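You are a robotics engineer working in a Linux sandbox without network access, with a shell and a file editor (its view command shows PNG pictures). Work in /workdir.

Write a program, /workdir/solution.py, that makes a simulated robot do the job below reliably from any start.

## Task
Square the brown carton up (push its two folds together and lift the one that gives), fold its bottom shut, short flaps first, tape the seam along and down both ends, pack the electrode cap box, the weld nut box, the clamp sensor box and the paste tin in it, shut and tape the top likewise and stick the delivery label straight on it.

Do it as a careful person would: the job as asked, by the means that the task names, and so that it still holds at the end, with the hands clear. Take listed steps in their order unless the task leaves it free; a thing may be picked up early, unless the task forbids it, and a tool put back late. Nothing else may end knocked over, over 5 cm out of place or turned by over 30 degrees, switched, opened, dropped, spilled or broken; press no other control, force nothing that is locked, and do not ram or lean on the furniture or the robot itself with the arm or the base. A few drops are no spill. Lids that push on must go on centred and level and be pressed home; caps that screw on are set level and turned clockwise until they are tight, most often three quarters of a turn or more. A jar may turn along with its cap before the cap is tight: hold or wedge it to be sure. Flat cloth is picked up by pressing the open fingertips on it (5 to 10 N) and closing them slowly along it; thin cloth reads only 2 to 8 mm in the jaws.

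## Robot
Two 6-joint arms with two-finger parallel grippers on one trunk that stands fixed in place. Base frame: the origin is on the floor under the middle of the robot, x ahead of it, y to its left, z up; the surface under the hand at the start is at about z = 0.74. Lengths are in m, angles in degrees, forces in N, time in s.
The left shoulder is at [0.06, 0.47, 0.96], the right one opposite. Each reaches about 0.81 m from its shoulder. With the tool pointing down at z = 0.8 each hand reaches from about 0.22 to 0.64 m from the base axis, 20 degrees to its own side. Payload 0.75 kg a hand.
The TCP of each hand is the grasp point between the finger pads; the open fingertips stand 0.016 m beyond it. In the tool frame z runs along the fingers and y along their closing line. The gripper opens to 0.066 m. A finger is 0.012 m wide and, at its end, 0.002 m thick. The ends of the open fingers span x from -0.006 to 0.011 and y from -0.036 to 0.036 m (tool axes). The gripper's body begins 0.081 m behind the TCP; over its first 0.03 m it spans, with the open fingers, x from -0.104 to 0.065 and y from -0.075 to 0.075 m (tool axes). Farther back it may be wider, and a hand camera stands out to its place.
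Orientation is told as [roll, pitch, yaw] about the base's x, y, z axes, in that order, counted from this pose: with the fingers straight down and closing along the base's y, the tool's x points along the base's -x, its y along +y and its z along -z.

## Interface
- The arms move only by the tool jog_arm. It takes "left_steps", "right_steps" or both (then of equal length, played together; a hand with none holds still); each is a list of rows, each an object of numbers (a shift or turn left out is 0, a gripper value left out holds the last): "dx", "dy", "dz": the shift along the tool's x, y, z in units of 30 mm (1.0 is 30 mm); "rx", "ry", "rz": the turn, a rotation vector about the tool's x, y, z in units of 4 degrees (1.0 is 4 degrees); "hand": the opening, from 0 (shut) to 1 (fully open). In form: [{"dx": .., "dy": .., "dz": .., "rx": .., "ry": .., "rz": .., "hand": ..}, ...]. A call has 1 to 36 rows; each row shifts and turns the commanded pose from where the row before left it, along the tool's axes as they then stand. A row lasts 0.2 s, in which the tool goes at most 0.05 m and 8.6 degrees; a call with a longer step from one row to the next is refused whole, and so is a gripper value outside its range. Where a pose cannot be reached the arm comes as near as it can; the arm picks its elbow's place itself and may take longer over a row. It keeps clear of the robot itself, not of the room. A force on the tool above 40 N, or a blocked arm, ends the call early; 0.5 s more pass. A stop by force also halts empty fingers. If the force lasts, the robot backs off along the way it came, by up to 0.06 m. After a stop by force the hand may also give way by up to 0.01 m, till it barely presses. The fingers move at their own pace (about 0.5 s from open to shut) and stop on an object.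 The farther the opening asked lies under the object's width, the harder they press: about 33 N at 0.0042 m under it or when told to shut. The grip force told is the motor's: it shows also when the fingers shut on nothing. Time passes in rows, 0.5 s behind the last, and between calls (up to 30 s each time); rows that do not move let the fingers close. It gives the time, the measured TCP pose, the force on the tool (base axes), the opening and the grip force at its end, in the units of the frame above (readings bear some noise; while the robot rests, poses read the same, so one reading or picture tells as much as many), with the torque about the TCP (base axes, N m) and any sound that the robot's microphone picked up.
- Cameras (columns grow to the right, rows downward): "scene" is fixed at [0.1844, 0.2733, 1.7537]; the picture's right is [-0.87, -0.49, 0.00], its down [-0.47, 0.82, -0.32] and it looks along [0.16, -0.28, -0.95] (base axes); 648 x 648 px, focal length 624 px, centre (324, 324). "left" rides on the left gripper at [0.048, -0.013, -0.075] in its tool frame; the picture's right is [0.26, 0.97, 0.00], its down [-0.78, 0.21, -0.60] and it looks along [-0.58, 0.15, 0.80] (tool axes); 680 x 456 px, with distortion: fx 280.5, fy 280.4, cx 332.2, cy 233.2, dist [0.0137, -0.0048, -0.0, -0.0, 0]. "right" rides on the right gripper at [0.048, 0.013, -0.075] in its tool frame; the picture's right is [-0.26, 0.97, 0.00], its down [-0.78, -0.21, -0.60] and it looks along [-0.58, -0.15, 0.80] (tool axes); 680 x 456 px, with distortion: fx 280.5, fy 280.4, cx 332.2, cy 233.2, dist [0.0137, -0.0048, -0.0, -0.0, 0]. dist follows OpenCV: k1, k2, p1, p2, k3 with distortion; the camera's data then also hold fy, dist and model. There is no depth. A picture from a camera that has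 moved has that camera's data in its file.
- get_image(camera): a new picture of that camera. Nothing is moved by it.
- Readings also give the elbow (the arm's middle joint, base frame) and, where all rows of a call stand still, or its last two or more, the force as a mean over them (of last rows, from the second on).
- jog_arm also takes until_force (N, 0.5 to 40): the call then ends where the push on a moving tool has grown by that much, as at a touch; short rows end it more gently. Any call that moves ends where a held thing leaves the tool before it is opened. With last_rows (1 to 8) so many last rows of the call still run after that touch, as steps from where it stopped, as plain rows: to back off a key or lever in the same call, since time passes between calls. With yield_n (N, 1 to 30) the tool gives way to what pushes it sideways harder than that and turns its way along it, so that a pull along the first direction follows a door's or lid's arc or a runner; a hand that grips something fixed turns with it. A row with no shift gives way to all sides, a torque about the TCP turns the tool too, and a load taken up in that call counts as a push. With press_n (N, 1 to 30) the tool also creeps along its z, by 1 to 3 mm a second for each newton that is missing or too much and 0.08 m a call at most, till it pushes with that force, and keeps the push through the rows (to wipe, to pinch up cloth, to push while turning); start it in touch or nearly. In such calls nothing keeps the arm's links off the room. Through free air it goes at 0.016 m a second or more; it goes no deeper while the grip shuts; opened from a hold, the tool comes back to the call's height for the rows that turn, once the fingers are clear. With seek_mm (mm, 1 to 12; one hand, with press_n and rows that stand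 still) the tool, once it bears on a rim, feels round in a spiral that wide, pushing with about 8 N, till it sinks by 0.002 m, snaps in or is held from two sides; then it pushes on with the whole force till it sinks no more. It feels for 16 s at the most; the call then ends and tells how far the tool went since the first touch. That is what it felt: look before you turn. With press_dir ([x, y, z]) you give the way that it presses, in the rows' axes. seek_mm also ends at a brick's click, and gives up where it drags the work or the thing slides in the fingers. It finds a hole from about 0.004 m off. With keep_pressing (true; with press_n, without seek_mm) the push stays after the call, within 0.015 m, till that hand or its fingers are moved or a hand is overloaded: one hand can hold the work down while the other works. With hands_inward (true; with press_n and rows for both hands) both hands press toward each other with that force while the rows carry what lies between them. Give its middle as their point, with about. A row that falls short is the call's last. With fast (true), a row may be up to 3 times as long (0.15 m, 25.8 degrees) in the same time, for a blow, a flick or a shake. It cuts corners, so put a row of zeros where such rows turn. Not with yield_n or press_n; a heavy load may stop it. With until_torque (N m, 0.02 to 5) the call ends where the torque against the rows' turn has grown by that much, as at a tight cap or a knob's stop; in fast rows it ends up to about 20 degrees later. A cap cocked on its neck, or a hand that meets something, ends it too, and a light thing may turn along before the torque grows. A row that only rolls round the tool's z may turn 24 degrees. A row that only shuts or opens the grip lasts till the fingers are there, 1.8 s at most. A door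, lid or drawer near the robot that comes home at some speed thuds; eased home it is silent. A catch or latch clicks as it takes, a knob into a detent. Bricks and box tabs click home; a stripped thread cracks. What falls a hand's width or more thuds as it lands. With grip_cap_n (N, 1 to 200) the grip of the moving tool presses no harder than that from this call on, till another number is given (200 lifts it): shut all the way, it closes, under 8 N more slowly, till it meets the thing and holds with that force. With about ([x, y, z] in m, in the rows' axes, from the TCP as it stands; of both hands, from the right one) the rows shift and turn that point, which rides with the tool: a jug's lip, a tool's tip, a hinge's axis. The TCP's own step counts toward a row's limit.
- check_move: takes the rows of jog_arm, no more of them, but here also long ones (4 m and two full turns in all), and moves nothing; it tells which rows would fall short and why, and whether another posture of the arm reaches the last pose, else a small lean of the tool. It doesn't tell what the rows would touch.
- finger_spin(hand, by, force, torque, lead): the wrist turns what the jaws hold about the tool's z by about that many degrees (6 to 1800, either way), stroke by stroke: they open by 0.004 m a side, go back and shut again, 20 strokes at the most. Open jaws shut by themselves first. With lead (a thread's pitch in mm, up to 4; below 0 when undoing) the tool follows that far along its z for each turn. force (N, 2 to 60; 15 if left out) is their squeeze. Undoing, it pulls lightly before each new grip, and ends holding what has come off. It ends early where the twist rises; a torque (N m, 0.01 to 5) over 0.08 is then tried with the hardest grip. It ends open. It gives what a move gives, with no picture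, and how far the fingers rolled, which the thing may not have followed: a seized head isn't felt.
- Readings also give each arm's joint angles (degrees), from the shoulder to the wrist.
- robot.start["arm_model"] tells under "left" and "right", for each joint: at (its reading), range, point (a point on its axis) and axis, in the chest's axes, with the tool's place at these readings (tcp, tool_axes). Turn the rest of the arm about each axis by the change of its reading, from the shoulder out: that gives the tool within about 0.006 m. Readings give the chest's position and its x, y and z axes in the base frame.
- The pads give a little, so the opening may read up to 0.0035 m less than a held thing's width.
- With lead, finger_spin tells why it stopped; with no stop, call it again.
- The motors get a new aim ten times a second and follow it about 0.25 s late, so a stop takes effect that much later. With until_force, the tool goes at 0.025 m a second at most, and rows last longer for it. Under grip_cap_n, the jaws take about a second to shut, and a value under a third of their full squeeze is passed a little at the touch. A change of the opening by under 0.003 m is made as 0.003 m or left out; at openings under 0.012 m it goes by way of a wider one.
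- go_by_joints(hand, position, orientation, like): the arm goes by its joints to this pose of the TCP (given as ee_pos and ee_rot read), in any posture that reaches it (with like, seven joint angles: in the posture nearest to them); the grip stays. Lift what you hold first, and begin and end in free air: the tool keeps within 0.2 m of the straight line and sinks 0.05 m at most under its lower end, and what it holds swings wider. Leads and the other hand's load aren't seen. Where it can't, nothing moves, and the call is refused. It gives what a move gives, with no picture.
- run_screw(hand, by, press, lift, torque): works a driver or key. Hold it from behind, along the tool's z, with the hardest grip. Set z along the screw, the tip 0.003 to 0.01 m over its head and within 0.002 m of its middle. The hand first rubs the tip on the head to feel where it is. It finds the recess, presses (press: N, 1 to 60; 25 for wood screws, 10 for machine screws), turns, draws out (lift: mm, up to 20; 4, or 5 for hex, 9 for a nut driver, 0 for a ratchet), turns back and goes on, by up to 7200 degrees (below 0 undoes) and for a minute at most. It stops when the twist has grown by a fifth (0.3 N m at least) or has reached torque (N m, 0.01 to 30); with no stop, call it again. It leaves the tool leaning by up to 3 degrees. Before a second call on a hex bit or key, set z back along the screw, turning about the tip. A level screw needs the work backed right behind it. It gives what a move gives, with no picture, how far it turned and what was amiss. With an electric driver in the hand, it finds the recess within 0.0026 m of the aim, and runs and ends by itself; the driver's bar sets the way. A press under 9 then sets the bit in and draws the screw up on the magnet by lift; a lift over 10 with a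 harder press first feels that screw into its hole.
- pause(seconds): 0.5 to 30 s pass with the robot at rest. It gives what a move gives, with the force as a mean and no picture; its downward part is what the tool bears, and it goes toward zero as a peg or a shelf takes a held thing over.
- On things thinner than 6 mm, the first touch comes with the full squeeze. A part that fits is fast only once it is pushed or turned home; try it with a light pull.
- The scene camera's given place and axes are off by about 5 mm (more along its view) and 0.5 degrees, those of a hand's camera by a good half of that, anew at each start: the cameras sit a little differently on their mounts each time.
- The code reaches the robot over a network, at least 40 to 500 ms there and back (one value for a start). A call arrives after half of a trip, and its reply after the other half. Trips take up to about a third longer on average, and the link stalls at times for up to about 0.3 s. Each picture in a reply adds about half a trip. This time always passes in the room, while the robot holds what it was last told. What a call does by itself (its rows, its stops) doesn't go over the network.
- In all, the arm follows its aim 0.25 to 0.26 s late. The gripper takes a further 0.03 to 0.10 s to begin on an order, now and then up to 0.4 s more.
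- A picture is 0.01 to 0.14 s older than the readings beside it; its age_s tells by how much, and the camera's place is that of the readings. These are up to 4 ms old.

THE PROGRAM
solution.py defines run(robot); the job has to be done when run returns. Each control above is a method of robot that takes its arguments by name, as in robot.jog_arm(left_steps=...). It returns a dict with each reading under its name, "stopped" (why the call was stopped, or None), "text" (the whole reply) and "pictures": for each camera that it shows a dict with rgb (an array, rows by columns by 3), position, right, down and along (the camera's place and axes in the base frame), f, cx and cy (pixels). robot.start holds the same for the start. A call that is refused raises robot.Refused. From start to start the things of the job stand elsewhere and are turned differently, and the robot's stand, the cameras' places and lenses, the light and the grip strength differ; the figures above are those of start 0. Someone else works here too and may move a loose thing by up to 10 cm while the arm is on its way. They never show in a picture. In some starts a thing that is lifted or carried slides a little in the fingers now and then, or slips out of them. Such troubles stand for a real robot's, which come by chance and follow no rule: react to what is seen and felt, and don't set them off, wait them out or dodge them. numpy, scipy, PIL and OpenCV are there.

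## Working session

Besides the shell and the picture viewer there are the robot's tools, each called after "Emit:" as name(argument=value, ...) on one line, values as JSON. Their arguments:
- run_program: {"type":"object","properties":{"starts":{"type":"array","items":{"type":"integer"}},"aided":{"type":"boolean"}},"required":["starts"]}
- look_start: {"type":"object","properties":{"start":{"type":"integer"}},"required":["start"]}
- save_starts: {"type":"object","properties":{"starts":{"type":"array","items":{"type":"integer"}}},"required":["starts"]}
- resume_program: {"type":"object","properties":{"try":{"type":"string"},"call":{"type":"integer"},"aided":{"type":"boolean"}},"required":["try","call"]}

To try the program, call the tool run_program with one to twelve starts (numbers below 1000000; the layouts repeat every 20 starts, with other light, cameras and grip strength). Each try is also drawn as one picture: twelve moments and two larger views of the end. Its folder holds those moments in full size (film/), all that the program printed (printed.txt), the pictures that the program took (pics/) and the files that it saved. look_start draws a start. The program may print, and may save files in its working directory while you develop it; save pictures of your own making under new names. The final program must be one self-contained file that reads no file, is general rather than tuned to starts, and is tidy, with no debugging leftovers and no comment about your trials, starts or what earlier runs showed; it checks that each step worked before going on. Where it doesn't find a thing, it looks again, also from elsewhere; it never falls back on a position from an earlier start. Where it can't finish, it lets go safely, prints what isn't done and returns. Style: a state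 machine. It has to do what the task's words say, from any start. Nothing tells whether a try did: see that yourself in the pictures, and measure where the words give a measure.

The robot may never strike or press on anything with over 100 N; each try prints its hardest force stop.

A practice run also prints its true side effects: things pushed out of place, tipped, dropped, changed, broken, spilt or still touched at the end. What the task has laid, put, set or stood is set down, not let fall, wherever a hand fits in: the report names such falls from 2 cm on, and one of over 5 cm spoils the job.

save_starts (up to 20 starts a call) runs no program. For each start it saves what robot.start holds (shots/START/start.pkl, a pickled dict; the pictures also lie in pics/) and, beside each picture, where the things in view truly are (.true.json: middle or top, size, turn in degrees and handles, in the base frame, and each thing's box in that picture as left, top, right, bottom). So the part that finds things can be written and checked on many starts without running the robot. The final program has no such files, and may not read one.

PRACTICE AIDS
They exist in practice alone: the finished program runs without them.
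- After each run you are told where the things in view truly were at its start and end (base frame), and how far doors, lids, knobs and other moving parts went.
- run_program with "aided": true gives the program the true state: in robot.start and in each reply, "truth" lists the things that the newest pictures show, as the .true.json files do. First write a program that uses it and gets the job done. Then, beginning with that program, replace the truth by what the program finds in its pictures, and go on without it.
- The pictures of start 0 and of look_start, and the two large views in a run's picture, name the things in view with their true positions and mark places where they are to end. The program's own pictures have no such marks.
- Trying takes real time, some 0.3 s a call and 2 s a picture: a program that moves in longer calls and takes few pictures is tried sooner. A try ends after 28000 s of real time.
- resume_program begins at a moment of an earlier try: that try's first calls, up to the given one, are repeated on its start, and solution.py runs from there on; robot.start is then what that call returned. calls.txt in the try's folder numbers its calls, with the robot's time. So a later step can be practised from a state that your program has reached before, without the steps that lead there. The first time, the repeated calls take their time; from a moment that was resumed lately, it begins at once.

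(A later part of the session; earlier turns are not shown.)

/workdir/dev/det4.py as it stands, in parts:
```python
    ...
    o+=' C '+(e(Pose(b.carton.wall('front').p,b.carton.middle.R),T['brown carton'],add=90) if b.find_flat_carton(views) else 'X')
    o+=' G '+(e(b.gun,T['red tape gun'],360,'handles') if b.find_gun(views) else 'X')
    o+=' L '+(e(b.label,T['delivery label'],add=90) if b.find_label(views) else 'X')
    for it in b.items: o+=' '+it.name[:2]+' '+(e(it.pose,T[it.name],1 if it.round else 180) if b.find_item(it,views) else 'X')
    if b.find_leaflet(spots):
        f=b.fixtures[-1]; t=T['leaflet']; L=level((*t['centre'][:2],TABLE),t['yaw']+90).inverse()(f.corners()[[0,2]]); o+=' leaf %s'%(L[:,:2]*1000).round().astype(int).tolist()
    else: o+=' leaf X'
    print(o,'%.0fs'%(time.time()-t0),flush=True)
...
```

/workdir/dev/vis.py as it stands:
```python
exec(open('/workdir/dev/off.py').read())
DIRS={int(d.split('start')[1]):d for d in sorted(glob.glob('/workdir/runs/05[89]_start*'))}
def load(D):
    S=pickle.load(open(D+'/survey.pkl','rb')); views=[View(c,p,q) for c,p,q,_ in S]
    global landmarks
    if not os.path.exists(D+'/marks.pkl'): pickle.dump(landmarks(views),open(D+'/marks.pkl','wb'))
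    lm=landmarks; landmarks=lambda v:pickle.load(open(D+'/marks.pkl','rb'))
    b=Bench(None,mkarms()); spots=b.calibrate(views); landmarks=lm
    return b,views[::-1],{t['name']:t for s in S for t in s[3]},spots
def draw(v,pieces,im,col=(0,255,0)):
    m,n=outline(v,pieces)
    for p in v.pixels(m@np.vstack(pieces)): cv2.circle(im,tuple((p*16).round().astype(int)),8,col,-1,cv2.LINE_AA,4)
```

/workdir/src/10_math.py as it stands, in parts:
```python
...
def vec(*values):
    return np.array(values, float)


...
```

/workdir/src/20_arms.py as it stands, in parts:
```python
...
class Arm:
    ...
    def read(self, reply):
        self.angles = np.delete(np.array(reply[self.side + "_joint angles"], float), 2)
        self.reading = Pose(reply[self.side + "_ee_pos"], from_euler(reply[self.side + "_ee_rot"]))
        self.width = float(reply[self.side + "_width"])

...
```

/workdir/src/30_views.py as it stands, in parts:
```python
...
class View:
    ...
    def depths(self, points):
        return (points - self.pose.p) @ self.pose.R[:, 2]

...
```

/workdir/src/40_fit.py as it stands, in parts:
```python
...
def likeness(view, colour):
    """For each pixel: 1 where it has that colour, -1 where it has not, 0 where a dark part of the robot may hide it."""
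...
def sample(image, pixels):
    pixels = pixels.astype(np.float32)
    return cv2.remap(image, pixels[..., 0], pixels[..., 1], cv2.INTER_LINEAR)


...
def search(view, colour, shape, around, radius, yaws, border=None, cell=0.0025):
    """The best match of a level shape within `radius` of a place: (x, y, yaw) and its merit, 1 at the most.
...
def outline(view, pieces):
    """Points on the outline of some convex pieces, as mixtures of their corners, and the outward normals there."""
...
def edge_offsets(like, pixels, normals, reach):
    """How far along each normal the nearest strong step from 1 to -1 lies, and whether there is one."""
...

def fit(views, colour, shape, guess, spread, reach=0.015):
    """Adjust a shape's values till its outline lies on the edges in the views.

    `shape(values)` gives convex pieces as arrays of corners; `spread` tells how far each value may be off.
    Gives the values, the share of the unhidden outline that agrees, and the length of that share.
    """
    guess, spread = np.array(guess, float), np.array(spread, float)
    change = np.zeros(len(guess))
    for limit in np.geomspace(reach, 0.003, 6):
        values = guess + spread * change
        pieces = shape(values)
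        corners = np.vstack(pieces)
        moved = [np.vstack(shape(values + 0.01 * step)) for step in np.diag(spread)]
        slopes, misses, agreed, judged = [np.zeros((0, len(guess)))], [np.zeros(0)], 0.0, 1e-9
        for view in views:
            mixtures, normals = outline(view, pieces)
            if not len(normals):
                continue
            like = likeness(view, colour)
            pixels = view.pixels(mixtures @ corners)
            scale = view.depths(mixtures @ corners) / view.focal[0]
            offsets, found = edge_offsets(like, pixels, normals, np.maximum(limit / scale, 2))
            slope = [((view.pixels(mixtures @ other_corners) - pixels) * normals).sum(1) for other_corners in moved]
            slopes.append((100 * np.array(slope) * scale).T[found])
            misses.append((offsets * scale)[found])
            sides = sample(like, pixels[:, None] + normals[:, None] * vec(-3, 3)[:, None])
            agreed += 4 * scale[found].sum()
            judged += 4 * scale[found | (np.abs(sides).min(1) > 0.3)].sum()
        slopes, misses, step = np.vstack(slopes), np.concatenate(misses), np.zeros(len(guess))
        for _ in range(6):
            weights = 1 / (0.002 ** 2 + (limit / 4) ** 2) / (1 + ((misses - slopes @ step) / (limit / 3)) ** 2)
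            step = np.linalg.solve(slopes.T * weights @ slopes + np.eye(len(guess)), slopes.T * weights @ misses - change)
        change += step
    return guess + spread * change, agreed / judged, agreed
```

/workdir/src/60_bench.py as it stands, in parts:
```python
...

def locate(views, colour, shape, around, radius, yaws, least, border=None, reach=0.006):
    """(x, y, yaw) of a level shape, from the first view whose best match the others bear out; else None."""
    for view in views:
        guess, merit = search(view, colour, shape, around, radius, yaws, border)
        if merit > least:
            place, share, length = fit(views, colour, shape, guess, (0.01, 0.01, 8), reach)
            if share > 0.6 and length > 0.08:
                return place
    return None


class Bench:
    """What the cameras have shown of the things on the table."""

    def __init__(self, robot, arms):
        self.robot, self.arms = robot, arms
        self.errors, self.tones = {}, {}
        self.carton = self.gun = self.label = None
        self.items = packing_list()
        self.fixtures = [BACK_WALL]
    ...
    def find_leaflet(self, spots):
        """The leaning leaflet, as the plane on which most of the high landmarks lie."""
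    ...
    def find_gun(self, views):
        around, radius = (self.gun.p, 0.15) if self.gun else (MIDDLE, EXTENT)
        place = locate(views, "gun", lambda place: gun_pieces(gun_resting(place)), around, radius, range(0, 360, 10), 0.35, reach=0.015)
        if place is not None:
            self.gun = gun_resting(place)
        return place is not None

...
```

View /workdir/v/a.png

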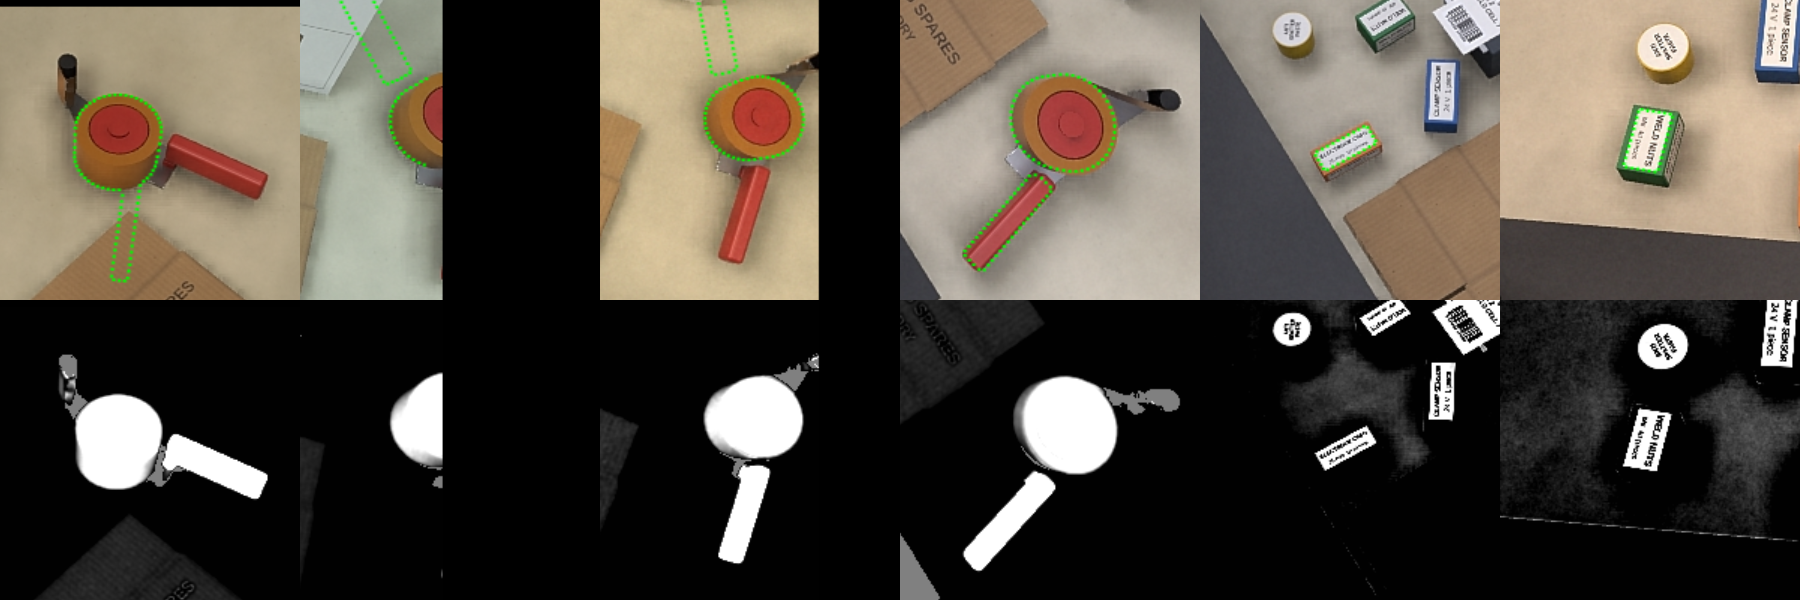

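```bash
cd /workdir; python3 - <<'E'
s=open('src/40_fit.py').read()
i=s.index('def fit(views')
s=s[:i]+'''def fit(views, colour, shape, guess, spread, reach=0.015):
    """Adjust a shape's values till its outline lies on the edges in the views.

    `shape(values)` gives convex pieces as arrays of corners; `spread` tells how far each value may be off.
    Gives the values and, for each view, the share of the unhidden outline that agrees.
    """
    guess, spread = np.array(guess, float), np.array(spread, float)
    change, shares = np.zeros(len(guess)), np.zeros(len(views))
    for limit in np.geomspace(reach, 0.003, 6):
        values = guess + spread * change
        pieces = shape(values)
        corners = np.vstack(pieces)
        moved = [np.vstack(shape(values + 0.01 * step)) for step in np.diag(spread)]
        slopes, misses = [np.zeros((0, len(guess)))], [np.zeros(0)]
        for i, view in enumerate(views):
            mixtures, normals = outline(view, pieces)
            shares[i] = 0
            if len(normals) < 8:
                continue
            like = likeness(view, colour)
            pixels = view.pixels(mixtures @ corners)
            scale = view.depths(mixtures @ corners) / view.focal[0]
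            offsets, found = edge_offsets(like, pixels, normals, np.maximum(limit / scale, 2))
            sides = sample(like, pixels[:, None] + normals[:, None] * vec(-3, 3)[:, None])
            shares[i] = found.sum() / max(np.sum(found | (np.abs(sides).min(1) > 0.3)), len(found) / 3)
            if shares[i] > 0.4:
                slope = [((view.pixels(mixtures @ shifted) - pixels) * normals).sum(1) for shifted in moved]
                slopes.append((100 * np.array(slope) * scale).T[found])
                misses.append((offsets * scale)[found])
        slopes, misses, step = np.vstack(slopes), np.concatenate(misses), np.zeros(len(guess))
        for _ in range(6):
            weights = 1 / (0.002 ** 2 + (limit / 4) ** 2) / (1 + ((misses - slopes @ step) / (limit / 3)) ** 2)
            step = np.linalg.solve(slopes.T * weights @ slopes + np.eye(len(guess)), slopes.T * weights @ misses - change)
        change += step
    return guess + spread * change, shares


def locate(views, colour, shape, around, radius, yaws, least, border=None, reach=0.006):
    """(x, y, yaw) of a level shape, from the first view that shows it well enough; else None."""
    for i, view in enumerate(views):
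        guess, merit = search(view, colour, shape, around, radius, yaws, border)
        if merit > least / 2:
            guess, merit = search(view, colour, shape, guess, np.ptp(np.vstack(shape(guess)), axis=0).max(), yaws, border)
        if merit > least:
            place, shares = fit(views, colour, shape, guess, (0.01, 0.01, 8), reach)
            if shares[i] > 0.55:
                return place
    return None
'''
open('src/40_fit.py','w').write(s)
s=open('src/60_bench.py').read()
s=s[:s.index('def locate')]+s[s.index('class Bench'):]
s=s.replace('range(0, 360, 10), 0.35,','range(0, 360, 10), 0.58,')
open('src/60_bench.py','w').write(s)
s=open('dev/det4.py').read()
s=s.replace("    if b.find_leaflet(spots):","    if b.find_leaflet(spots) and 'leaflet' in T:").replace("else: o+=' leaf X'","else: o+=' leaf %d'%len(b.fixtures)").replace("b.find_gun(views) else","b.find_gun(views) and 'red tape gun' in T else")
open('dev/det4.py','w').write(s)
E
export OMP_NUM_THREADS=1; python3 dev/det4.py 0 1 2 3 4 6 8 > /tmp/a.txt 2>&1 & python3 dev/det4.py 9 10 11 5 7 12 17 > /tmp/b.txt 2>&1; wait; cat /tmp/a.txt /tmp/b.txt
```

```text
0 n196 C 6,2,-0.8 G 9,0,-0.3 L 8,-1,0.5 el 5,1,0.7 we 6,0,0.7 cl 6,1,-0.3 pa 8,1,0.0 leaf [[-100, -197], [-92, 249]] 3s
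1 n206 C -7,1,-0.0 G 111,138,-84.5 L -7,3,0.6 el -8,1,0.3 we -6,1,0.6 cl -8,2,0.8 pa -9,2,0.0 leaf [[-101, -180], [-101, 260]] 3s
2 n153 C 3,3,-0.3 G 111,153,-90.8 L 4,2,-0.1 el 2,2,-0.2 we 3,2,0.2 cl 3,2,-0.2 pa 3,3,0.0 leaf [[-104, -194], [-97, 238]] 3s
3 n123 C 9,3,-0.2 G 73,147,-74.4 L 10,3,0.1 el 8,2,0.3 we 8,2,0.4 cl 8,2,-0.3 pa 302,-128,0.0 leaf 2 5s
4 n134 C 10,-1,-0.2 G X L 12,1,-0.2 el 10,1,-0.1 we 9,1,-0.4 cl 10,1,-0.5 pa 12,-1,0.0 leaf [[-93, -183], [-93, 265]] 8s
6 n188 C 1,2,-0.2 G 7,-2,-0.3 L 2,2,0.3 el 0,1,0.3 we 0,1,-0.4 cl 0,2,-0.0 pa 1,1,0.0 leaf [[-97, -193], [-105, 243]] 3s
8 n128 C 6,-1,-0.5 G 10,-4,-0.6 L 7,0,-0.2 el 6,0,-0.1 we 5,0,-0.1 cl 6,0,0.2 pa 6,0,0.0 leaf 2 3s
9 n139 C -5,0,0.1 G 2,2,-0.3 L -4,1,0.2 el -4,1,-1.0 we -4,0,-0.3 cl -4,1,0.6 pa -4,0,0.0 leaf [[-107, -180], [-99, 260]] 2s
10 n164 C -2,2,-0.8 G 1,0,0.0 L 0,0,-0.2 el -2,2,-0.0 we -2,1,-0.3 cl -1,1,0.2 pa -1,1,0.0 leaf [[-108, -206], [-100, 224]] 2s
11 n166 C 0,0,-0.7 G 111,145,-91.0 L 1,2,-0.4 el 1,2,0.2 we 1,3,0.4 cl 1,1,0.1 pa 2,3,0.0 leaf [[-102, -168], [-94, 278]] 3s
5 n264 C -2,-2,-0.4 G -1,-2,-0.2 L 2,-4,-0.4 el 1,-2,-0.2 we 2,-2,-0.2 cl 2,-3,-0.8 pa 2,-3,0.0 leaf [[-101, -171], [-101, 279]] 2s
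7 n177 C -6,1,-0.0 G 0,-1,1.8 L -4,1,-0.2 el -5,1,-0.0 we -6,2,-0.3 cl -5,0,0.8 pa -7,3,0.0 leaf [[-104, -196], [-104, 256]] 2s
12 n189 C -3,0,0.4 G 3,2,0.3 L 0,3,0.6 el -2,3,-0.1 we -3,7,-0.2 cl -5,4,1.5 pa -6,6,0.0 leaf [[-100, -160], [-108, 289]] 2s
17 n210 C 3,0,0.2 G 247,53,141.3 L 6,1,0.5 el 4,0,1.0 we 4,-1,0.0 cl 4,1,0.3 pa 5,0,0.0 leaf [[-99, -206], [-99, 226]] 2s
```

```bash
cd /workdir; ls; wc -l src/*.py; cat src/10_math.py src/15_solids.py
```

```text
__pycache__
dev
old
pics
runs
shots
solution.py
src
start0
v
  122 src/10_math.py
  132 src/15_solids.py
   60 src/16_things.py
  331 src/20_arms.py
  146 src/30_views.py
  185 src/40_fit.py
  132 src/50_ways.py
  102 src/60_bench.py
 1210 total
import cv2
import numpy as np
from scipy import sparse
from scipy.optimize import least_squares
from scipy.sparse.csgraph import connected_components
from scipy.sparse.linalg import spsolve

X, Y, Z = np.eye(3)
TABLE = 0.74
SIDES = {"left": -1.0, "right": 1.0}


class Failed(Exception):
    """A step did not work."""


class Stopped(Failed):
    """The robot ended a move early."""


# ---------------------------------------------------------------- geometry

def vec(*values):
    return np.array(values, float)


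def norm(v):
    return float(np.linalg.norm(v))


def unit(v):
    return np.asarray(v, float) / norm(v)


def cosd(angle):
    return np.cos(np.radians(angle))


def sind(angle):
    return np.sin(np.radians(angle))


def wrap(angle, period=360.0):
    return (angle + period / 2) % period - period / 2


def heading(v):
    return float(np.degrees(np.arctan2(v[1], v[0])))


def turn(rotvec):
    """Rotation matrix of a rotation vector in degrees."""
    return cv2.Rodrigues(np.radians(np.asarray(rotvec, float)))[0]


def rotvec(rotation):
    return np.degrees(cv2.Rodrigues(np.ascontiguousarray(rotation))[0].ravel())


def axes_zx(z, x):
    z = unit(z)
    x = unit(x - z * (x @ z))
    return np.column_stack([x, np.cross(z, x), z])


def axes_zy(z, y):
    z = unit(z)
    y = unit(y - z * (y @ z))
    return np.column_stack([np.cross(y, z), y, z])


class Pose:
    """A place p and axes R. pose @ pose chains two, pose(point) maps points."""

    def __init__(self, p=(0, 0, 0), R=np.eye(3)):
        self.p = np.array(p, float)
        self.R = np.array(R, float)

    def __matmul__(self, other):
        return Pose(self.p + self.R @ other.p, self.R @ other.R)

    def __call__(self, *points):
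        points = np.asarray(points[0] if len(points) == 1 else points, float)
        return points @ self.R.T + self.p

    def __add__(self, shift):
        return Pose(self.p + shift, self.R)

    def inverse(self):
        return Pose(-self.R.T @ self.p, self.R.T)

    def toward(self, other, part):
        return Pose(self.p + part * (other.p - self.p), self.R @ turn(part * rotvec(self.R.T @ other.R)))

    def gap(self, other):
        """Distance and angle to another pose."""
        return norm(other.p - self.p), norm(rotvec(self.R.T @ other.R))


def level(p, yaw):
    return Pose(p, turn(yaw * Z))


DOWN = np.diag([-1.0, 1.0, -1.0])
FINGERTIP = vec(0, 0, 0.016)
FULL_OPENING = 0.066


def tool_at(point, R, held=FINGERTIP):
    """The tool pose with axes R that puts the tool's point `held` at `point`."""
    return Pose(np.asarray(point, float) - R @ held, R)


def from_euler(angles):
    roll, pitch, yaw = angles
    return turn(yaw * Z) @ turn(pitch * Y) @ turn(roll * X) @ DOWN


def to_euler(R):
    M = R @ DOWN
    return np.degrees([np.arctan2(M[2, 1], M[2, 2]), -np.arcsin(np.clip(M[2, 0], -1, 1)),
                       np.arctan2(M[1, 0], M[0, 0])])


# ---------------------------------------------------------------- solids

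class Solid:
    """A block with its middle and axes at `pose`."""

    def __init__(self, pose, size):
        self.pose = pose
        self.size = np.array(size, float)

    def moved(self, pose):
        return Solid(pose @ self.pose, self.size)

    def corners(self):
        return self.pose(np.array([(x, y, z) for x in (-0.5, 0.5) for y in (-0.5, 0.5) for z in (-0.5, 0.5)]) * self.size)

    def skin(self, spacing):
        """Points spread over its faces."""
        ticks = [np.linspace(-0.5, 0.5, int(np.ceil(length / spacing)) + 1) for length in self.size]
        grid = np.stack(np.meshgrid(*ticks), -1).reshape(-1, 3)
        return self.pose(grid[np.abs(grid).max(1) > 0.499] * self.size)


def span(xs, ys, zs):
    low, high = np.sort([xs, ys, zs]).T
    return Solid(Pose((low + high) / 2), high - low)


def drum(middle, radius, height):
    """Points round both ends of an upright cylinder."""
    return np.array([(radius * cosd(a), radius * sind(a), z * height) for a in range(0, 360, 15) for z in (-0.5, 0.5)]) + middle


class Crowd:
    """Solids gathered for quick tests of distance."""

    def __init__(self, solids):
        self.middles = np.array([s.pose.p for s in solids]).reshape(-1, 3)
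        self.axes = np.array([s.pose.R for s in solids]).reshape(-1, 3, 3)
        self.halves = np.array([s.size / 2 for s in solids]).reshape(-1, 1, 3)

    def distance(self, points, horizon=0.06):
        """The least distance from the points to a solid: below zero inside one, and `horizon` at the most."""
        middle = points.mean(0)
        radius = np.linalg.norm(points - middle, axis=1).max()
        near = self.distances(middle[None], slice(None))[:, 0] < radius + horizon
        return min(horizon, float(self.distances(points, near).min())) if near.any() else horizon

    def distances(self, points, chosen):
        over = np.abs((points - self.middles[chosen, None]) @ self.axes[chosen]) - self.halves[chosen]
        return np.linalg.norm(np.maximum(over, 0), axis=2) + np.minimum(over.max(2), 0)


WRIST_PARTS = [span((-0.026, 0.026), (-0.075, 0.075), (-0.112, -0.081)),
               span((0.026, 0.066), (-0.03, 0.03), (-0.112, -0.078)),
               span((-0.107, -0.026), (-0.022, 0.022), (-0.13, -0.081)),
               span((-0.045, 0.035), (-0.036, 0.036), (-0.22, -0.112))]
WRIST_SKIN = np.vstack([part.skin(0.02) for part in WRIST_PARTS])
FINGER_SKIN = np.array([(x * (1 + 22 * back), y * (0.003 + 0.38 * back), 0.016 - back)
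                        for back in np.linspace(0, 0.09, 8) for x in (-0.006, 0.009) for y in (0, 1)])
FOREARM_PART = span((-0.032, 0.032), (-0.036, 0.036), (-0.33, 0))
FOREARM_SKIN = FOREARM_PART.skin(0.04)
FURNITURE = [span((-0.5, 1.2), (-1.2, 1.2), (0.5, TABLE)), span((-0.5, 0.165), (-0.7, 0.7), (0.5, 0.835))]


def hand_skin(width):
    finger = FINGER_SKIN + Y * width / 2
    return np.vstack([WRIST_SKIN, finger, finger * (1, -1, 1)])


def hand_solids(width):
    return WRIST_PARTS + [span((-0.012, 0.016), (-width / 2 - 0.014, width / 2 + 0.014), (-0.025, 0.016)),
                          span((-0.018, 0.026), (-width / 2 - 0.034, width / 2 + 0.034), (-0.081, -0.025))]


# ---------------------------------------------------------------- the carton's shape

LENGTH, WIDTH, HEIGHT, CARD = 0.24, 0.17, 0.101, 0.004
WALLS = ("front", "right", "back", "left")
HINGE = {"front": 0.0505, "back": 0.0505, "left": 0.047, "right": 0.047}
FLAP = {"front": 0.087, "back": 0.087, "left": 0.086, "right": 0.086}
HALF_LENGTH, HALF_WIDTH, HALF_HEIGHT = LENGTH / 2 + CARD, WIDTH / 2 + CARD, HEIGHT / 2 + CARD / 2


class Carton:
    """The carton on the table. In its own axes x runs across it, y along it and z through its two ends.

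    `place` is (x, y, yaw) of its middle. Lying, its +z end faces the robot. `spread` is the angle between
    the front and the left wall: 0 when flat, 90 when square. `flaps` holds the angles of the flaps at the
    +z end, 0 when open and 90 when shut; `sealed` tells whether the other end is shut.
    """

    def __init__(self, place, lying=False, spread=90.0, sealed=False, flaps=(0, 0, 0, 0)):
        self.place, self.lying, self.spread, self.sealed = np.array(place, float), lying, spread, sealed
        self.flaps = np.array(flaps, float)
        rise = CARD + WIDTH / 2 * sind(spread) if lying else HALF_HEIGHT if sealed else HINGE["front"] + FLAP["front"]
        self.middle = level((*place[:2], TABLE + rise), place[2])
        self.pose = self.middle @ Pose(R=turn(-90 * lying * Y))

    def changed(self, **changes):
        return Carton(**{name: changes.get(name, getattr(self, name)) for name in ("place", "lying", "spread", "sealed", "flaps")})

    def fold(self, name):
        """A fold between two walls, named by the wall that follows it."""
        across = WIDTH / 2 * vec(sind(self.spread), -cosd(self.spread), 0)
        x, y = {"front": (-1, 1), "right": (-1, -1), "back": (1, -1), "left": (1, 1)}[name]
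        return x * across + y * LENGTH / 2 * Y

    def wall(self, name):
        """The middle of a wall; x points out of the carton."""
        start, end = self.fold(name), self.fold(WALLS[(WALLS.index(name) + 1) % 4])
        R = axes_zy(Z, end - start)
        return self.pose @ Pose((start + end) / 2 + R[:, 0] * CARD / 2, R)

    def flap(self, end, name, angle=None):
        """The middle of a flap's crease; x points out of its outer face and z toward its free edge."""
        if angle is None:
            angle = self.flaps[WALLS.index(name)] if end > 0 else 90 * self.sealed
        return self.wall(name) @ Pose(R=np.diag([1.0, end, end])) @ Pose(HINGE[name] * Z, turn(-angle * Y))

    def solids(self):
        panels = []
        for name in WALLS:
            long = name in ("front", "back")
            panels.append(Solid(self.wall(name), (CARD, LENGTH if long else WIDTH, HEIGHT)))
            panels += [Solid(self.flap(end, name) @ Pose(FLAP[name] / 2 * Z), (CARD, LENGTH if long else WIDTH - 0.006, FLAP[name]))
                       for end in (1, -1)]
        return panels

    def pieces(self):
        return [panel.corners() for panel in self.solids()]
```

```bash
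cd /workdir; cat src/16_things.py src/20_arms.py
```

```text
# ---------------------------------------------------------------- the other things' shapes

class Item:
    """A thing to pack. `pose` is that of its middle, with x along its length; None once it is packed."""

    def __init__(self, name, colour, size, slot):
        self.name, self.colour, self.size, self.slot = name, colour, vec(*size), vec(*slot)
        self.round = size[0] == size[1]
        self.pose = None

    def resting(self, place):
        return level((*place[:2], TABLE + self.size[2] / 2), place[2])

    def solid(self, pose=None):
        return Solid(pose or self.pose, self.size)

    def label(self, place):
        """The white label on its top."""
        top = self.resting(place) + Z * self.size[2] / 2
        return [drum(top.p, 0.0265, 0)[::2] if self.round else Solid(top, self.size * (0.9, 0.735, 0)).corners()]


def packing_list():
    """The items, each with its corner of the carton as signs of x and y."""
    return [Item("electrode cap box", "orange", (0.088, 0.04, 0.028), (1, -1)),
            Item("weld nut box", "green", (0.07, 0.048, 0.038), (1, 1)),
            Item("clamp sensor box", "blue", (0.095, 0.045, 0.034), (-1, 1)),
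            Item("paste tin", "yellow", (0.056, 0.056, 0.037), (-1, -1))]


# The tape gun's axes: x from the middle of its handle to its head, z up as it lies on its side.
GUN_PARTS = [span((-0.06, 0.08), (-0.014, 0.014), (-0.018, 0.018)), span((0.17, 0.246), (-0.045, 0.0), (-0.028, 0.028)),
             *(Solid(level((0.127, 0.026, 0), angle), (0.1, 0.041, 0.052)) for angle in (0, 45, 90, 135))]
GUN_MASS, GUN_CENTRE = 0.4, vec(0.113, 0.01, 0)
ROLLER, ROLLER_RADIUS = vec(0.233, -0.0314, 0), 0.012
GUN_GRIP = Pose((0.043, 0, -0.011), DOWN)


def gun_resting(place):
    return level((*place[:2], TABLE + 0.029), place[2])


def gun_pieces(pose):
    """Its red handle and its roll of tape."""
    return [pose(span((-0.061, 0.06), (-0.0098, 0.0098), (-0.015, 0.015)).corners()), pose(drum((0.127, 0.026, 0), 0.0533, 0.048))]


# The label's axes: x along it, from the end that hangs over the feeder's edge.
LABEL_SIZE, FEEDER_HEIGHT = vec(0.114, 0.076, 0), 0.075
FEEDER = span((-0.035, 0.087), (-0.061, 0.061), (-FEEDER_HEIGHT, 0))


def label_resting(place):
    return level((*place[:2], TABLE + FEEDER_HEIGHT), place[2])


LEAFLET_WIDTH, LEAFLET_HEIGHT, LEAFLET_LEAN = 0.42, 0.306, 30.0
BACK_WALL = span((0.76, 0.9), (-1, 1), (TABLE, 1.6))


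# ---------------------------------------------------------------- arms

UPPER_ARM, FOREARM, HAND = vec(0.06, 0, 0.3), 0.3, 0.2
JOINT_RANGE = np.array([[-165, 165], [-98, 67], [17, 173], [-168, 168], [-98, 112], [-168, 168]], float)
FRICTION = vec(0.11, 0.12, 0.36, 0.22, 0.22, 0.16)
FRICTION_PER_NM = vec(0, 0.08, 0, 0, 0, 0)
SAG_PER_NM = vec(0, 0.18, 0.06, 0.7, 0.3, 0.8)
GIVE_PER_NM = vec(0.85, 0.22, 0.25, 1.0, 0.8, 1.0)


def shoulder(side):
    return vec(0.06, -0.47 * SIDES[side], 0.96)


def chain(side, q):
    """Tool pose, and a point on each joint's axis with that axis."""
    s = SIDES[side]
    base = turn(s * q[0] * Z)
    upper = base @ turn(q[1] * Y)
    fore = base @ turn((q[1] + q[2]) * Y)
    elbow = shoulder(side) + upper @ UPPER_ARM
    wrist = elbow + FOREARM * fore[:, 2]
    rolled = fore @ turn(s * q[3] * Z)
    R = rolled @ turn(q[4] * Y) @ turn(s * q[5] * Z)
    points = np.array([shoulder(side), shoulder(side), elbow, wrist, wrist, wrist])
    axes = np.array([s * Z, base[:, 1], base[:, 1], s * fore[:, 2], rolled[:, 1], s * R[:, 2]])
    return Pose(wrist + HAND * R[:, 2], R), points, axes


def forward(side, q):
    return chain(side, q)[0]


def postures(side, pose):
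    """The joint angles that give a tool pose, whatever their ranges: with the wrist bent down, and bent up."""
    s = SIDES[side]
    w = pose.p - HAND * pose.R[:, 2] - shoulder(side)
    a, b = norm(UPPER_ARM), FOREARM
    cosine = (w @ w - a * a - b * b) / (2 * a * b)
    if abs(cosine) > 1:
        return []
    bend, crank = np.degrees(np.arccos(cosine)), heading(UPPER_ARM[[2, 0]])
    lean = heading((w[2], np.hypot(w[0], w[1]))) - heading((a + b * cosine, b * sind(bend))) - crank
    M = (turn(heading(w) * Z) @ turn((lean + bend + crank) * Y)).T @ pose.R
    pitch = np.degrees(np.arccos(np.clip(M[2, 2], -1, 1)))
    roll, spin = heading(M[:2, 2]), heading((-M[2, 0], M[2, 1]))
    return [vec(s * heading(w), lean, bend + crank, s * wrap(roll + flip), sign * pitch, s * wrap(spin + flip))
            for flip, sign in ((0, 1), (180, -1))]


def inverse(side, pose, near=None):
    """Joint angles for a tool pose (nearest to `near`, else with the wrist bent down), or None."""
    q = min(postures(side, pose), key=lambda q: -q[4] if near is None else np.abs(q - near).sum(), default=None)
    return q if q is not None and np.all(q >= JOINT_RANGE[:, 0]) and np.all(q <= JOINT_RANGE[:, 1]) else None


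def weight_torques(side, q, load=(0.0, (0, 0, 0))):
    """The torque of the arm's and its load's weight about each joint."""
    tool, points, axes = chain(side, q)
    masses = [(2, 0.8, (points[1] + points[2]) / 2), (3, 0.9, (points[2] + points[3]) / 2),
              (6, 0.75, tool(-0.015, 0, -0.105)), (6, load[0], tool(load[1]))]
    torques = np.zeros(6)
    for joints, mass, centre in masses:
        arm = centre - points[:joints]
        torques[:joints] += 9.81 * mass * (axes[:joints, 1] * arm[:, 0] - axes[:joints, 0] * arm[:, 1])
    return torques


def push_torques(side, q, force, point):
    """The joint torques with which the tool's `point` pushes with `force`."""
    tool, points, axes = chain(side, q)
    return np.cross(axes, tool(point) - points) @ force


def comfort(q):
    """At least 1 where the joints are well inside their ranges and the arm is not stretched out."""
    return min((q - JOINT_RANGE[:, 0]).min(), (JOINT_RANGE[:, 1] - q).min(), q[2] - 42, abs(q[4]) - 5) / 15


class Key:
    """A moment on a hand's way: the tool's pose, its opening (None holds it) and the force that it pushes with.

    `pace` is how far the tool may go in one row on its way there.
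    """

    def __init__(self, pose, opening=None, push=(0, 0, 0), pace=0.015):
        self.pose, self.opening, self.push, self.pace = pose, opening, np.array(push, float), pace

    def rows_to(self, key, point):
        distance, angle = (self.pose @ Pose(point)).gap(key.pose @ Pose(point))
        shutting = 0 if None in (self.opening, key.opening) else abs(key.opening - self.opening)
        return int(np.ceil(max(distance / key.pace, angle / 5, norm(key.push - self.push) / 4, shutting / 0.008, 1) - 1e-6))

    def toward(self, key, part, point):
        pose = (self.pose @ Pose(point)).toward(key.pose @ Pose(point), part) @ Pose(-point)
        opening = key.opening if None in (self.opening, key.opening) else self.opening + part * (key.opening - self.opening)
        return Key(pose, opening, self.push + part * (key.push - self.push))


class Arm:
    """One arm. Its poses are true ones: the joints' zero errors, sag and friction are allowed for."""

    def __init__(self, side):
        self.side = side
        self.zero, self.shift = np.zeros(6), np.zeros(3)
        self.carry()

    def carry(self, solids=(), mass=0.0, centre=(0, 0, 0), point=FINGERTIP):
        """Note what the hand holds (in the tool's axes), and the point with which it works."""
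        self.carried, self.load, self.point = list(solids), (mass, centre), point
        self.carried_skin = np.vstack([np.zeros((0, 3))] + [solid.skin(0.02) for solid in solids])

    def recalibrate(self, zero, shift):
        self.q = self.q + zero - self.zero
        self.zero, self.shift = zero, shift

    def read(self, reply):
        self.angles = np.delete(np.array(reply[self.side + "_joint angles"], float), 2)
        self.reading = Pose(reply[self.side + "_ee_pos"], from_euler(reply[self.side + "_ee_rot"]))
        self.width = float(reply[self.side + "_width"])

    def at(self, q):
        return forward(self.side, q) + self.shift

    def reach(self, pose, near=None):
        return inverse(self.side, pose + -self.shift, near)

    @property
    def pose(self):
        return self.at(self.angles + self.zero)

    @property
    def goal(self):
        return self.at(self.q)

    def take_measured(self):
        """The robot has set its command to where the arm is."""
        self.sent, self.opening = self.reading, None
        self.lead, self.push = np.zeros(6), np.zeros(3)
        self.q = self.angles + self.zero

    def command_for(self, q):
        """Step the goal to q; gives the joint angles to ask for so that the arm gets there."""
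        self.lead = np.clip(self.lead + (q - self.q) / 0.2, -1, 1)
        self.q = q
        torques = weight_torques(self.side, q, self.load)
        friction = FRICTION + FRICTION_PER_NM * np.abs(torques)
        give = GIVE_PER_NM * push_torques(self.side, q, self.push, self.point)
        return q - self.zero - SAG_PER_NM * torques + self.lead * friction + give

    def frames(self, q):
        tool, points, axes = chain(self.side, q)
        return tool + self.shift, Pose(points[3] + self.shift, axes_zy(points[3] - points[2], axes[4]))

    def solids(self, q=None, width=None):
        tool, forearm = self.frames(self.q if q is None else q)
        parts = hand_solids(self.width if width is None else width) + self.carried
        return [part.moved(tool) for part in parts] + [FOREARM_PART.moved(forearm)]

    def clearance(self, q, crowd, width):
        """How far the arm is from the crowd; without a width, the fingers and what they hold do not count."""
        tool, forearm = self.frames(q)
        hand = WRIST_SKIN if width is None else np.vstack([hand_skin(width), self.carried_skin])
        return min(crowd.distance(tool(hand)), crowd.distance(forearm(FOREARM_SKIN)))

    def line(self, start, keys):
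        """Joint angles for a row of keys, or None where the arm cannot follow them."""
        path = [start]
        for key in keys:
            path.append(self.reach(key.pose, path[-1]))
            if path[-1] is None or np.abs(path[-1] - path[-2]).max() > 100:
                return None
        return path[1:]

    def rehearse(self, keys, clear, touched, bar=-np.inf):
        """How well the arm would get through the keys (1 at best, below 0 if not at all), and its joint path.

        It is to keep off the crowd `clear`; only its fingers may touch the crowd `touched`.
        Ways that do no better than `bar` are not followed up.
        """
        best = (-np.inf, None)
        for first in postures(self.side, keys[0].pose + -self.shift):
            path = self.line(first, keys)
            if path:
                merit, width = min(1, *map(comfort, path)) - 0.1 * (first[4] < 0), self.width
                for q, key in zip(path, keys):
                    width = width if key.opening is None else key.opening
                    if merit > max(bar, best[0]):
                        merit = min(merit, self.clearance(q, clear, width) / 0.02, self.clearance(q, touched, None) / 0.015)
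                best = max(best, (merit, path), key=lambda found: found[0])
        return best


def other(side):
    return "left" if side == "right" else "right"


def joint_steps(side, start, end, step, swing):
    """Even steps of the joints, in each of which the tool goes and turns no more than so much."""
    samples = [forward(side, q) for q in np.linspace(start, end, 7)]
    count = max(6 * max(d / step, a / swing) for d, a in (a.gap(b) for a, b in zip(samples, samples[1:])))
    count = max(count, np.abs(end - start).max() / (1.6 * swing), 1)
    return list(np.linspace(start, end, int(np.ceil(count)) + 1)[1:])


def find_route(arm, end, crowd, width, margin):
    """Joint angles, from where the arm is to `end`, between which it moves clear of the crowd."""
    side, start = arm.side, arm.q
    ends = [(forward(side, q)(FINGERTIP), arm.clearance(q, crowd, width)) for q in (start, end)]

    def free(a, b):
        steps = joint_steps(side, a, b, 0.015, 5.0)
        for q in steps[::-4] + steps:
            tip = forward(side, q)(FINGERTIP)
            needed = min(margin, *(gap - 0.003 + 0.1 * norm(tip - at) for at, gap in ends))
            if arm.clearance(q, crowd, width) < needed:
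                return False
        return True

    if free(start, end):
        return [start, end]
    chance = np.random.default_rng(0)

    def aside(q):
        for _ in range(20):
            pose = forward(side, q)
            shift = chance.uniform(0, 0.12) * Z - chance.uniform(0, 0.08) * pose.R[:, 2] + chance.normal(0, 0.03, 3)
            found = inverse(side, pose + shift, q)
            if found is not None:
                return found
        return q - chance.uniform(3, 15) * np.eye(6)[1]

    def cost(route):
        return sum(norm((b - a) * (1, 1, 1, 0.4, 0.4, 0.25)) for a, b in zip(route, route[1:]))

    for stops in (1, 2, 3):
        routes = [[start] + [aside(start + (end - start) * part) for part in parts] + [end]
                  for parts in np.sort(np.clip(chance.uniform(-0.4, 1.4, (40 * stops, stops)), 0, 1))]
        for route in sorted(routes, key=cost):
            if all(free(a, b) for a, b in zip(route, route[1:])):
                return route
    raise Failed(f"the {side} arm finds no free way")


class Arms:
    """Both arms, moved together through jog_arm."""

    def __init__(self, robot):
        self.robot = robot
        self.left, self.right = Arm("left"), Arm("right")
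        self.note(robot.start)
        self.left.take_measured()
        self.right.take_measured()

    def __getitem__(self, side):
        return getattr(self, side)

    def note(self, reply):
        self.left.read(reply)
        self.right.read(reply)

    def anchor(self, side):
        """Give a free arm its goal as an absolute pose, so that later steps count from a known place."""
        arm = self[side]
        q = arm.command_for(arm.q)
        arm.sent = forward(side, q)
        self.note(self.robot.go_by_joints(hand=side, position=arm.sent.p.tolist(),
                                          orientation=to_euler(arm.sent.R).tolist(),
                                          like=np.insert(q, 2, 0).tolist()))

    def jog(self, **arguments):
        reply = self.robot.jog_arm(**arguments)
        self.note(reply)
        if reply["stopped"]:
            self.left.take_measured()
            self.right.take_measured()
            raise Stopped(reply["stopped"])

    def play(self, paths):
        """Run equally long paths of joint angles, each with an opening and a push."""
        rows = {side: [] for side in paths}
        for moments in zip(*paths.values()):
            targets = {}
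            for side, (q, _, push) in zip(paths, moments):
                self[side].push = push
                targets[side] = forward(side, self[side].command_for(q))
            gaps = [self[side].sent.gap(targets[side]) for side in paths]
            for left in range(int(np.ceil(max(max(d / 0.048, a / 8.3, 1e-6) for d, a in gaps))), 0, -1):
                for side, (_, opening, _) in zip(paths, moments):
                    arm = self[side]
                    before, arm.sent = arm.sent, arm.sent.toward(targets[side], 1 / left)
                    step = before.inverse() @ arm.sent
                    row = dict(zip(("dx", "dy", "dz", "rx", "ry", "rz"), np.r_[step.p / 0.03, rotvec(step.R) / 4].tolist()))
                    if opening is not None:
                        arm.opening, row["hand"] = opening, float(np.clip(opening / FULL_OPENING, 0, 1))
                    rows[side].append(row)
        for first in range(0, len(rows[next(iter(paths))]), 36):
            self.jog(**{side + "_steps": rows[side][first:first + 36] for side in paths})

    def follow(self, **tracks):
        """Move one hand or both, in step, straight from key to key."""
        between = {side: [] for side in tracks}
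        at = {side: Key(self[side].goal, self[side].opening, self[side].push) for side in tracks}
        for keys in zip(*tracks.values()):
            count = max(at[side].rows_to(key, self[side].point) for side, key in zip(tracks, keys))
            for side, key in zip(tracks, keys):
                between[side] += [at[side].toward(key, i / count, self[side].point) for i in range(1, count + 1)]
                at[side] = key
        paths = {side: self[side].line(self[side].q, keys) for side, keys in between.items()}
        if None in paths.values():
            raise Failed("an arm cannot follow its path")
        self.play({side: [(q, key.opening, key.push) for q, key in zip(paths[side], between[side])] for side in tracks})

    def travel(self, side, end, things, opening=None, margin=0.025):
        """A free move to joint angles, round the things and the other arm."""
        arm = self[side]
        crowd = Crowd(things + FURNITURE + self[other(side)].solids())
        if arm.clearance(end, crowd, arm.width if opening is None else opening) < 0:
            raise Failed(f"there is no room where the {side} hand is to go")
        narrow = arm.width if opening is None else min(arm.width, opening)
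        stops = find_route(arm, end, crowd, narrow, margin)
        path = [arm.q] * int((arm.width - narrow) / 0.025)
        path += [q for a, b in zip(stops, stops[1:]) for q in joint_steps(side, a, b, 0.04, 7.5)]
        narrowing = opening if narrow == opening else None
        self.play({side: [(q, narrowing, np.zeros(3)) for q in path] + [(end, opening, np.zeros(3))] * 2 * (narrowing != opening)})

    def grip(self, side, opening, **options):
        self[side].opening = opening
        self.jog(**{side + "_steps": [{"hand": float(np.clip(opening / FULL_OPENING, 0, 1))}]}, **options)
```

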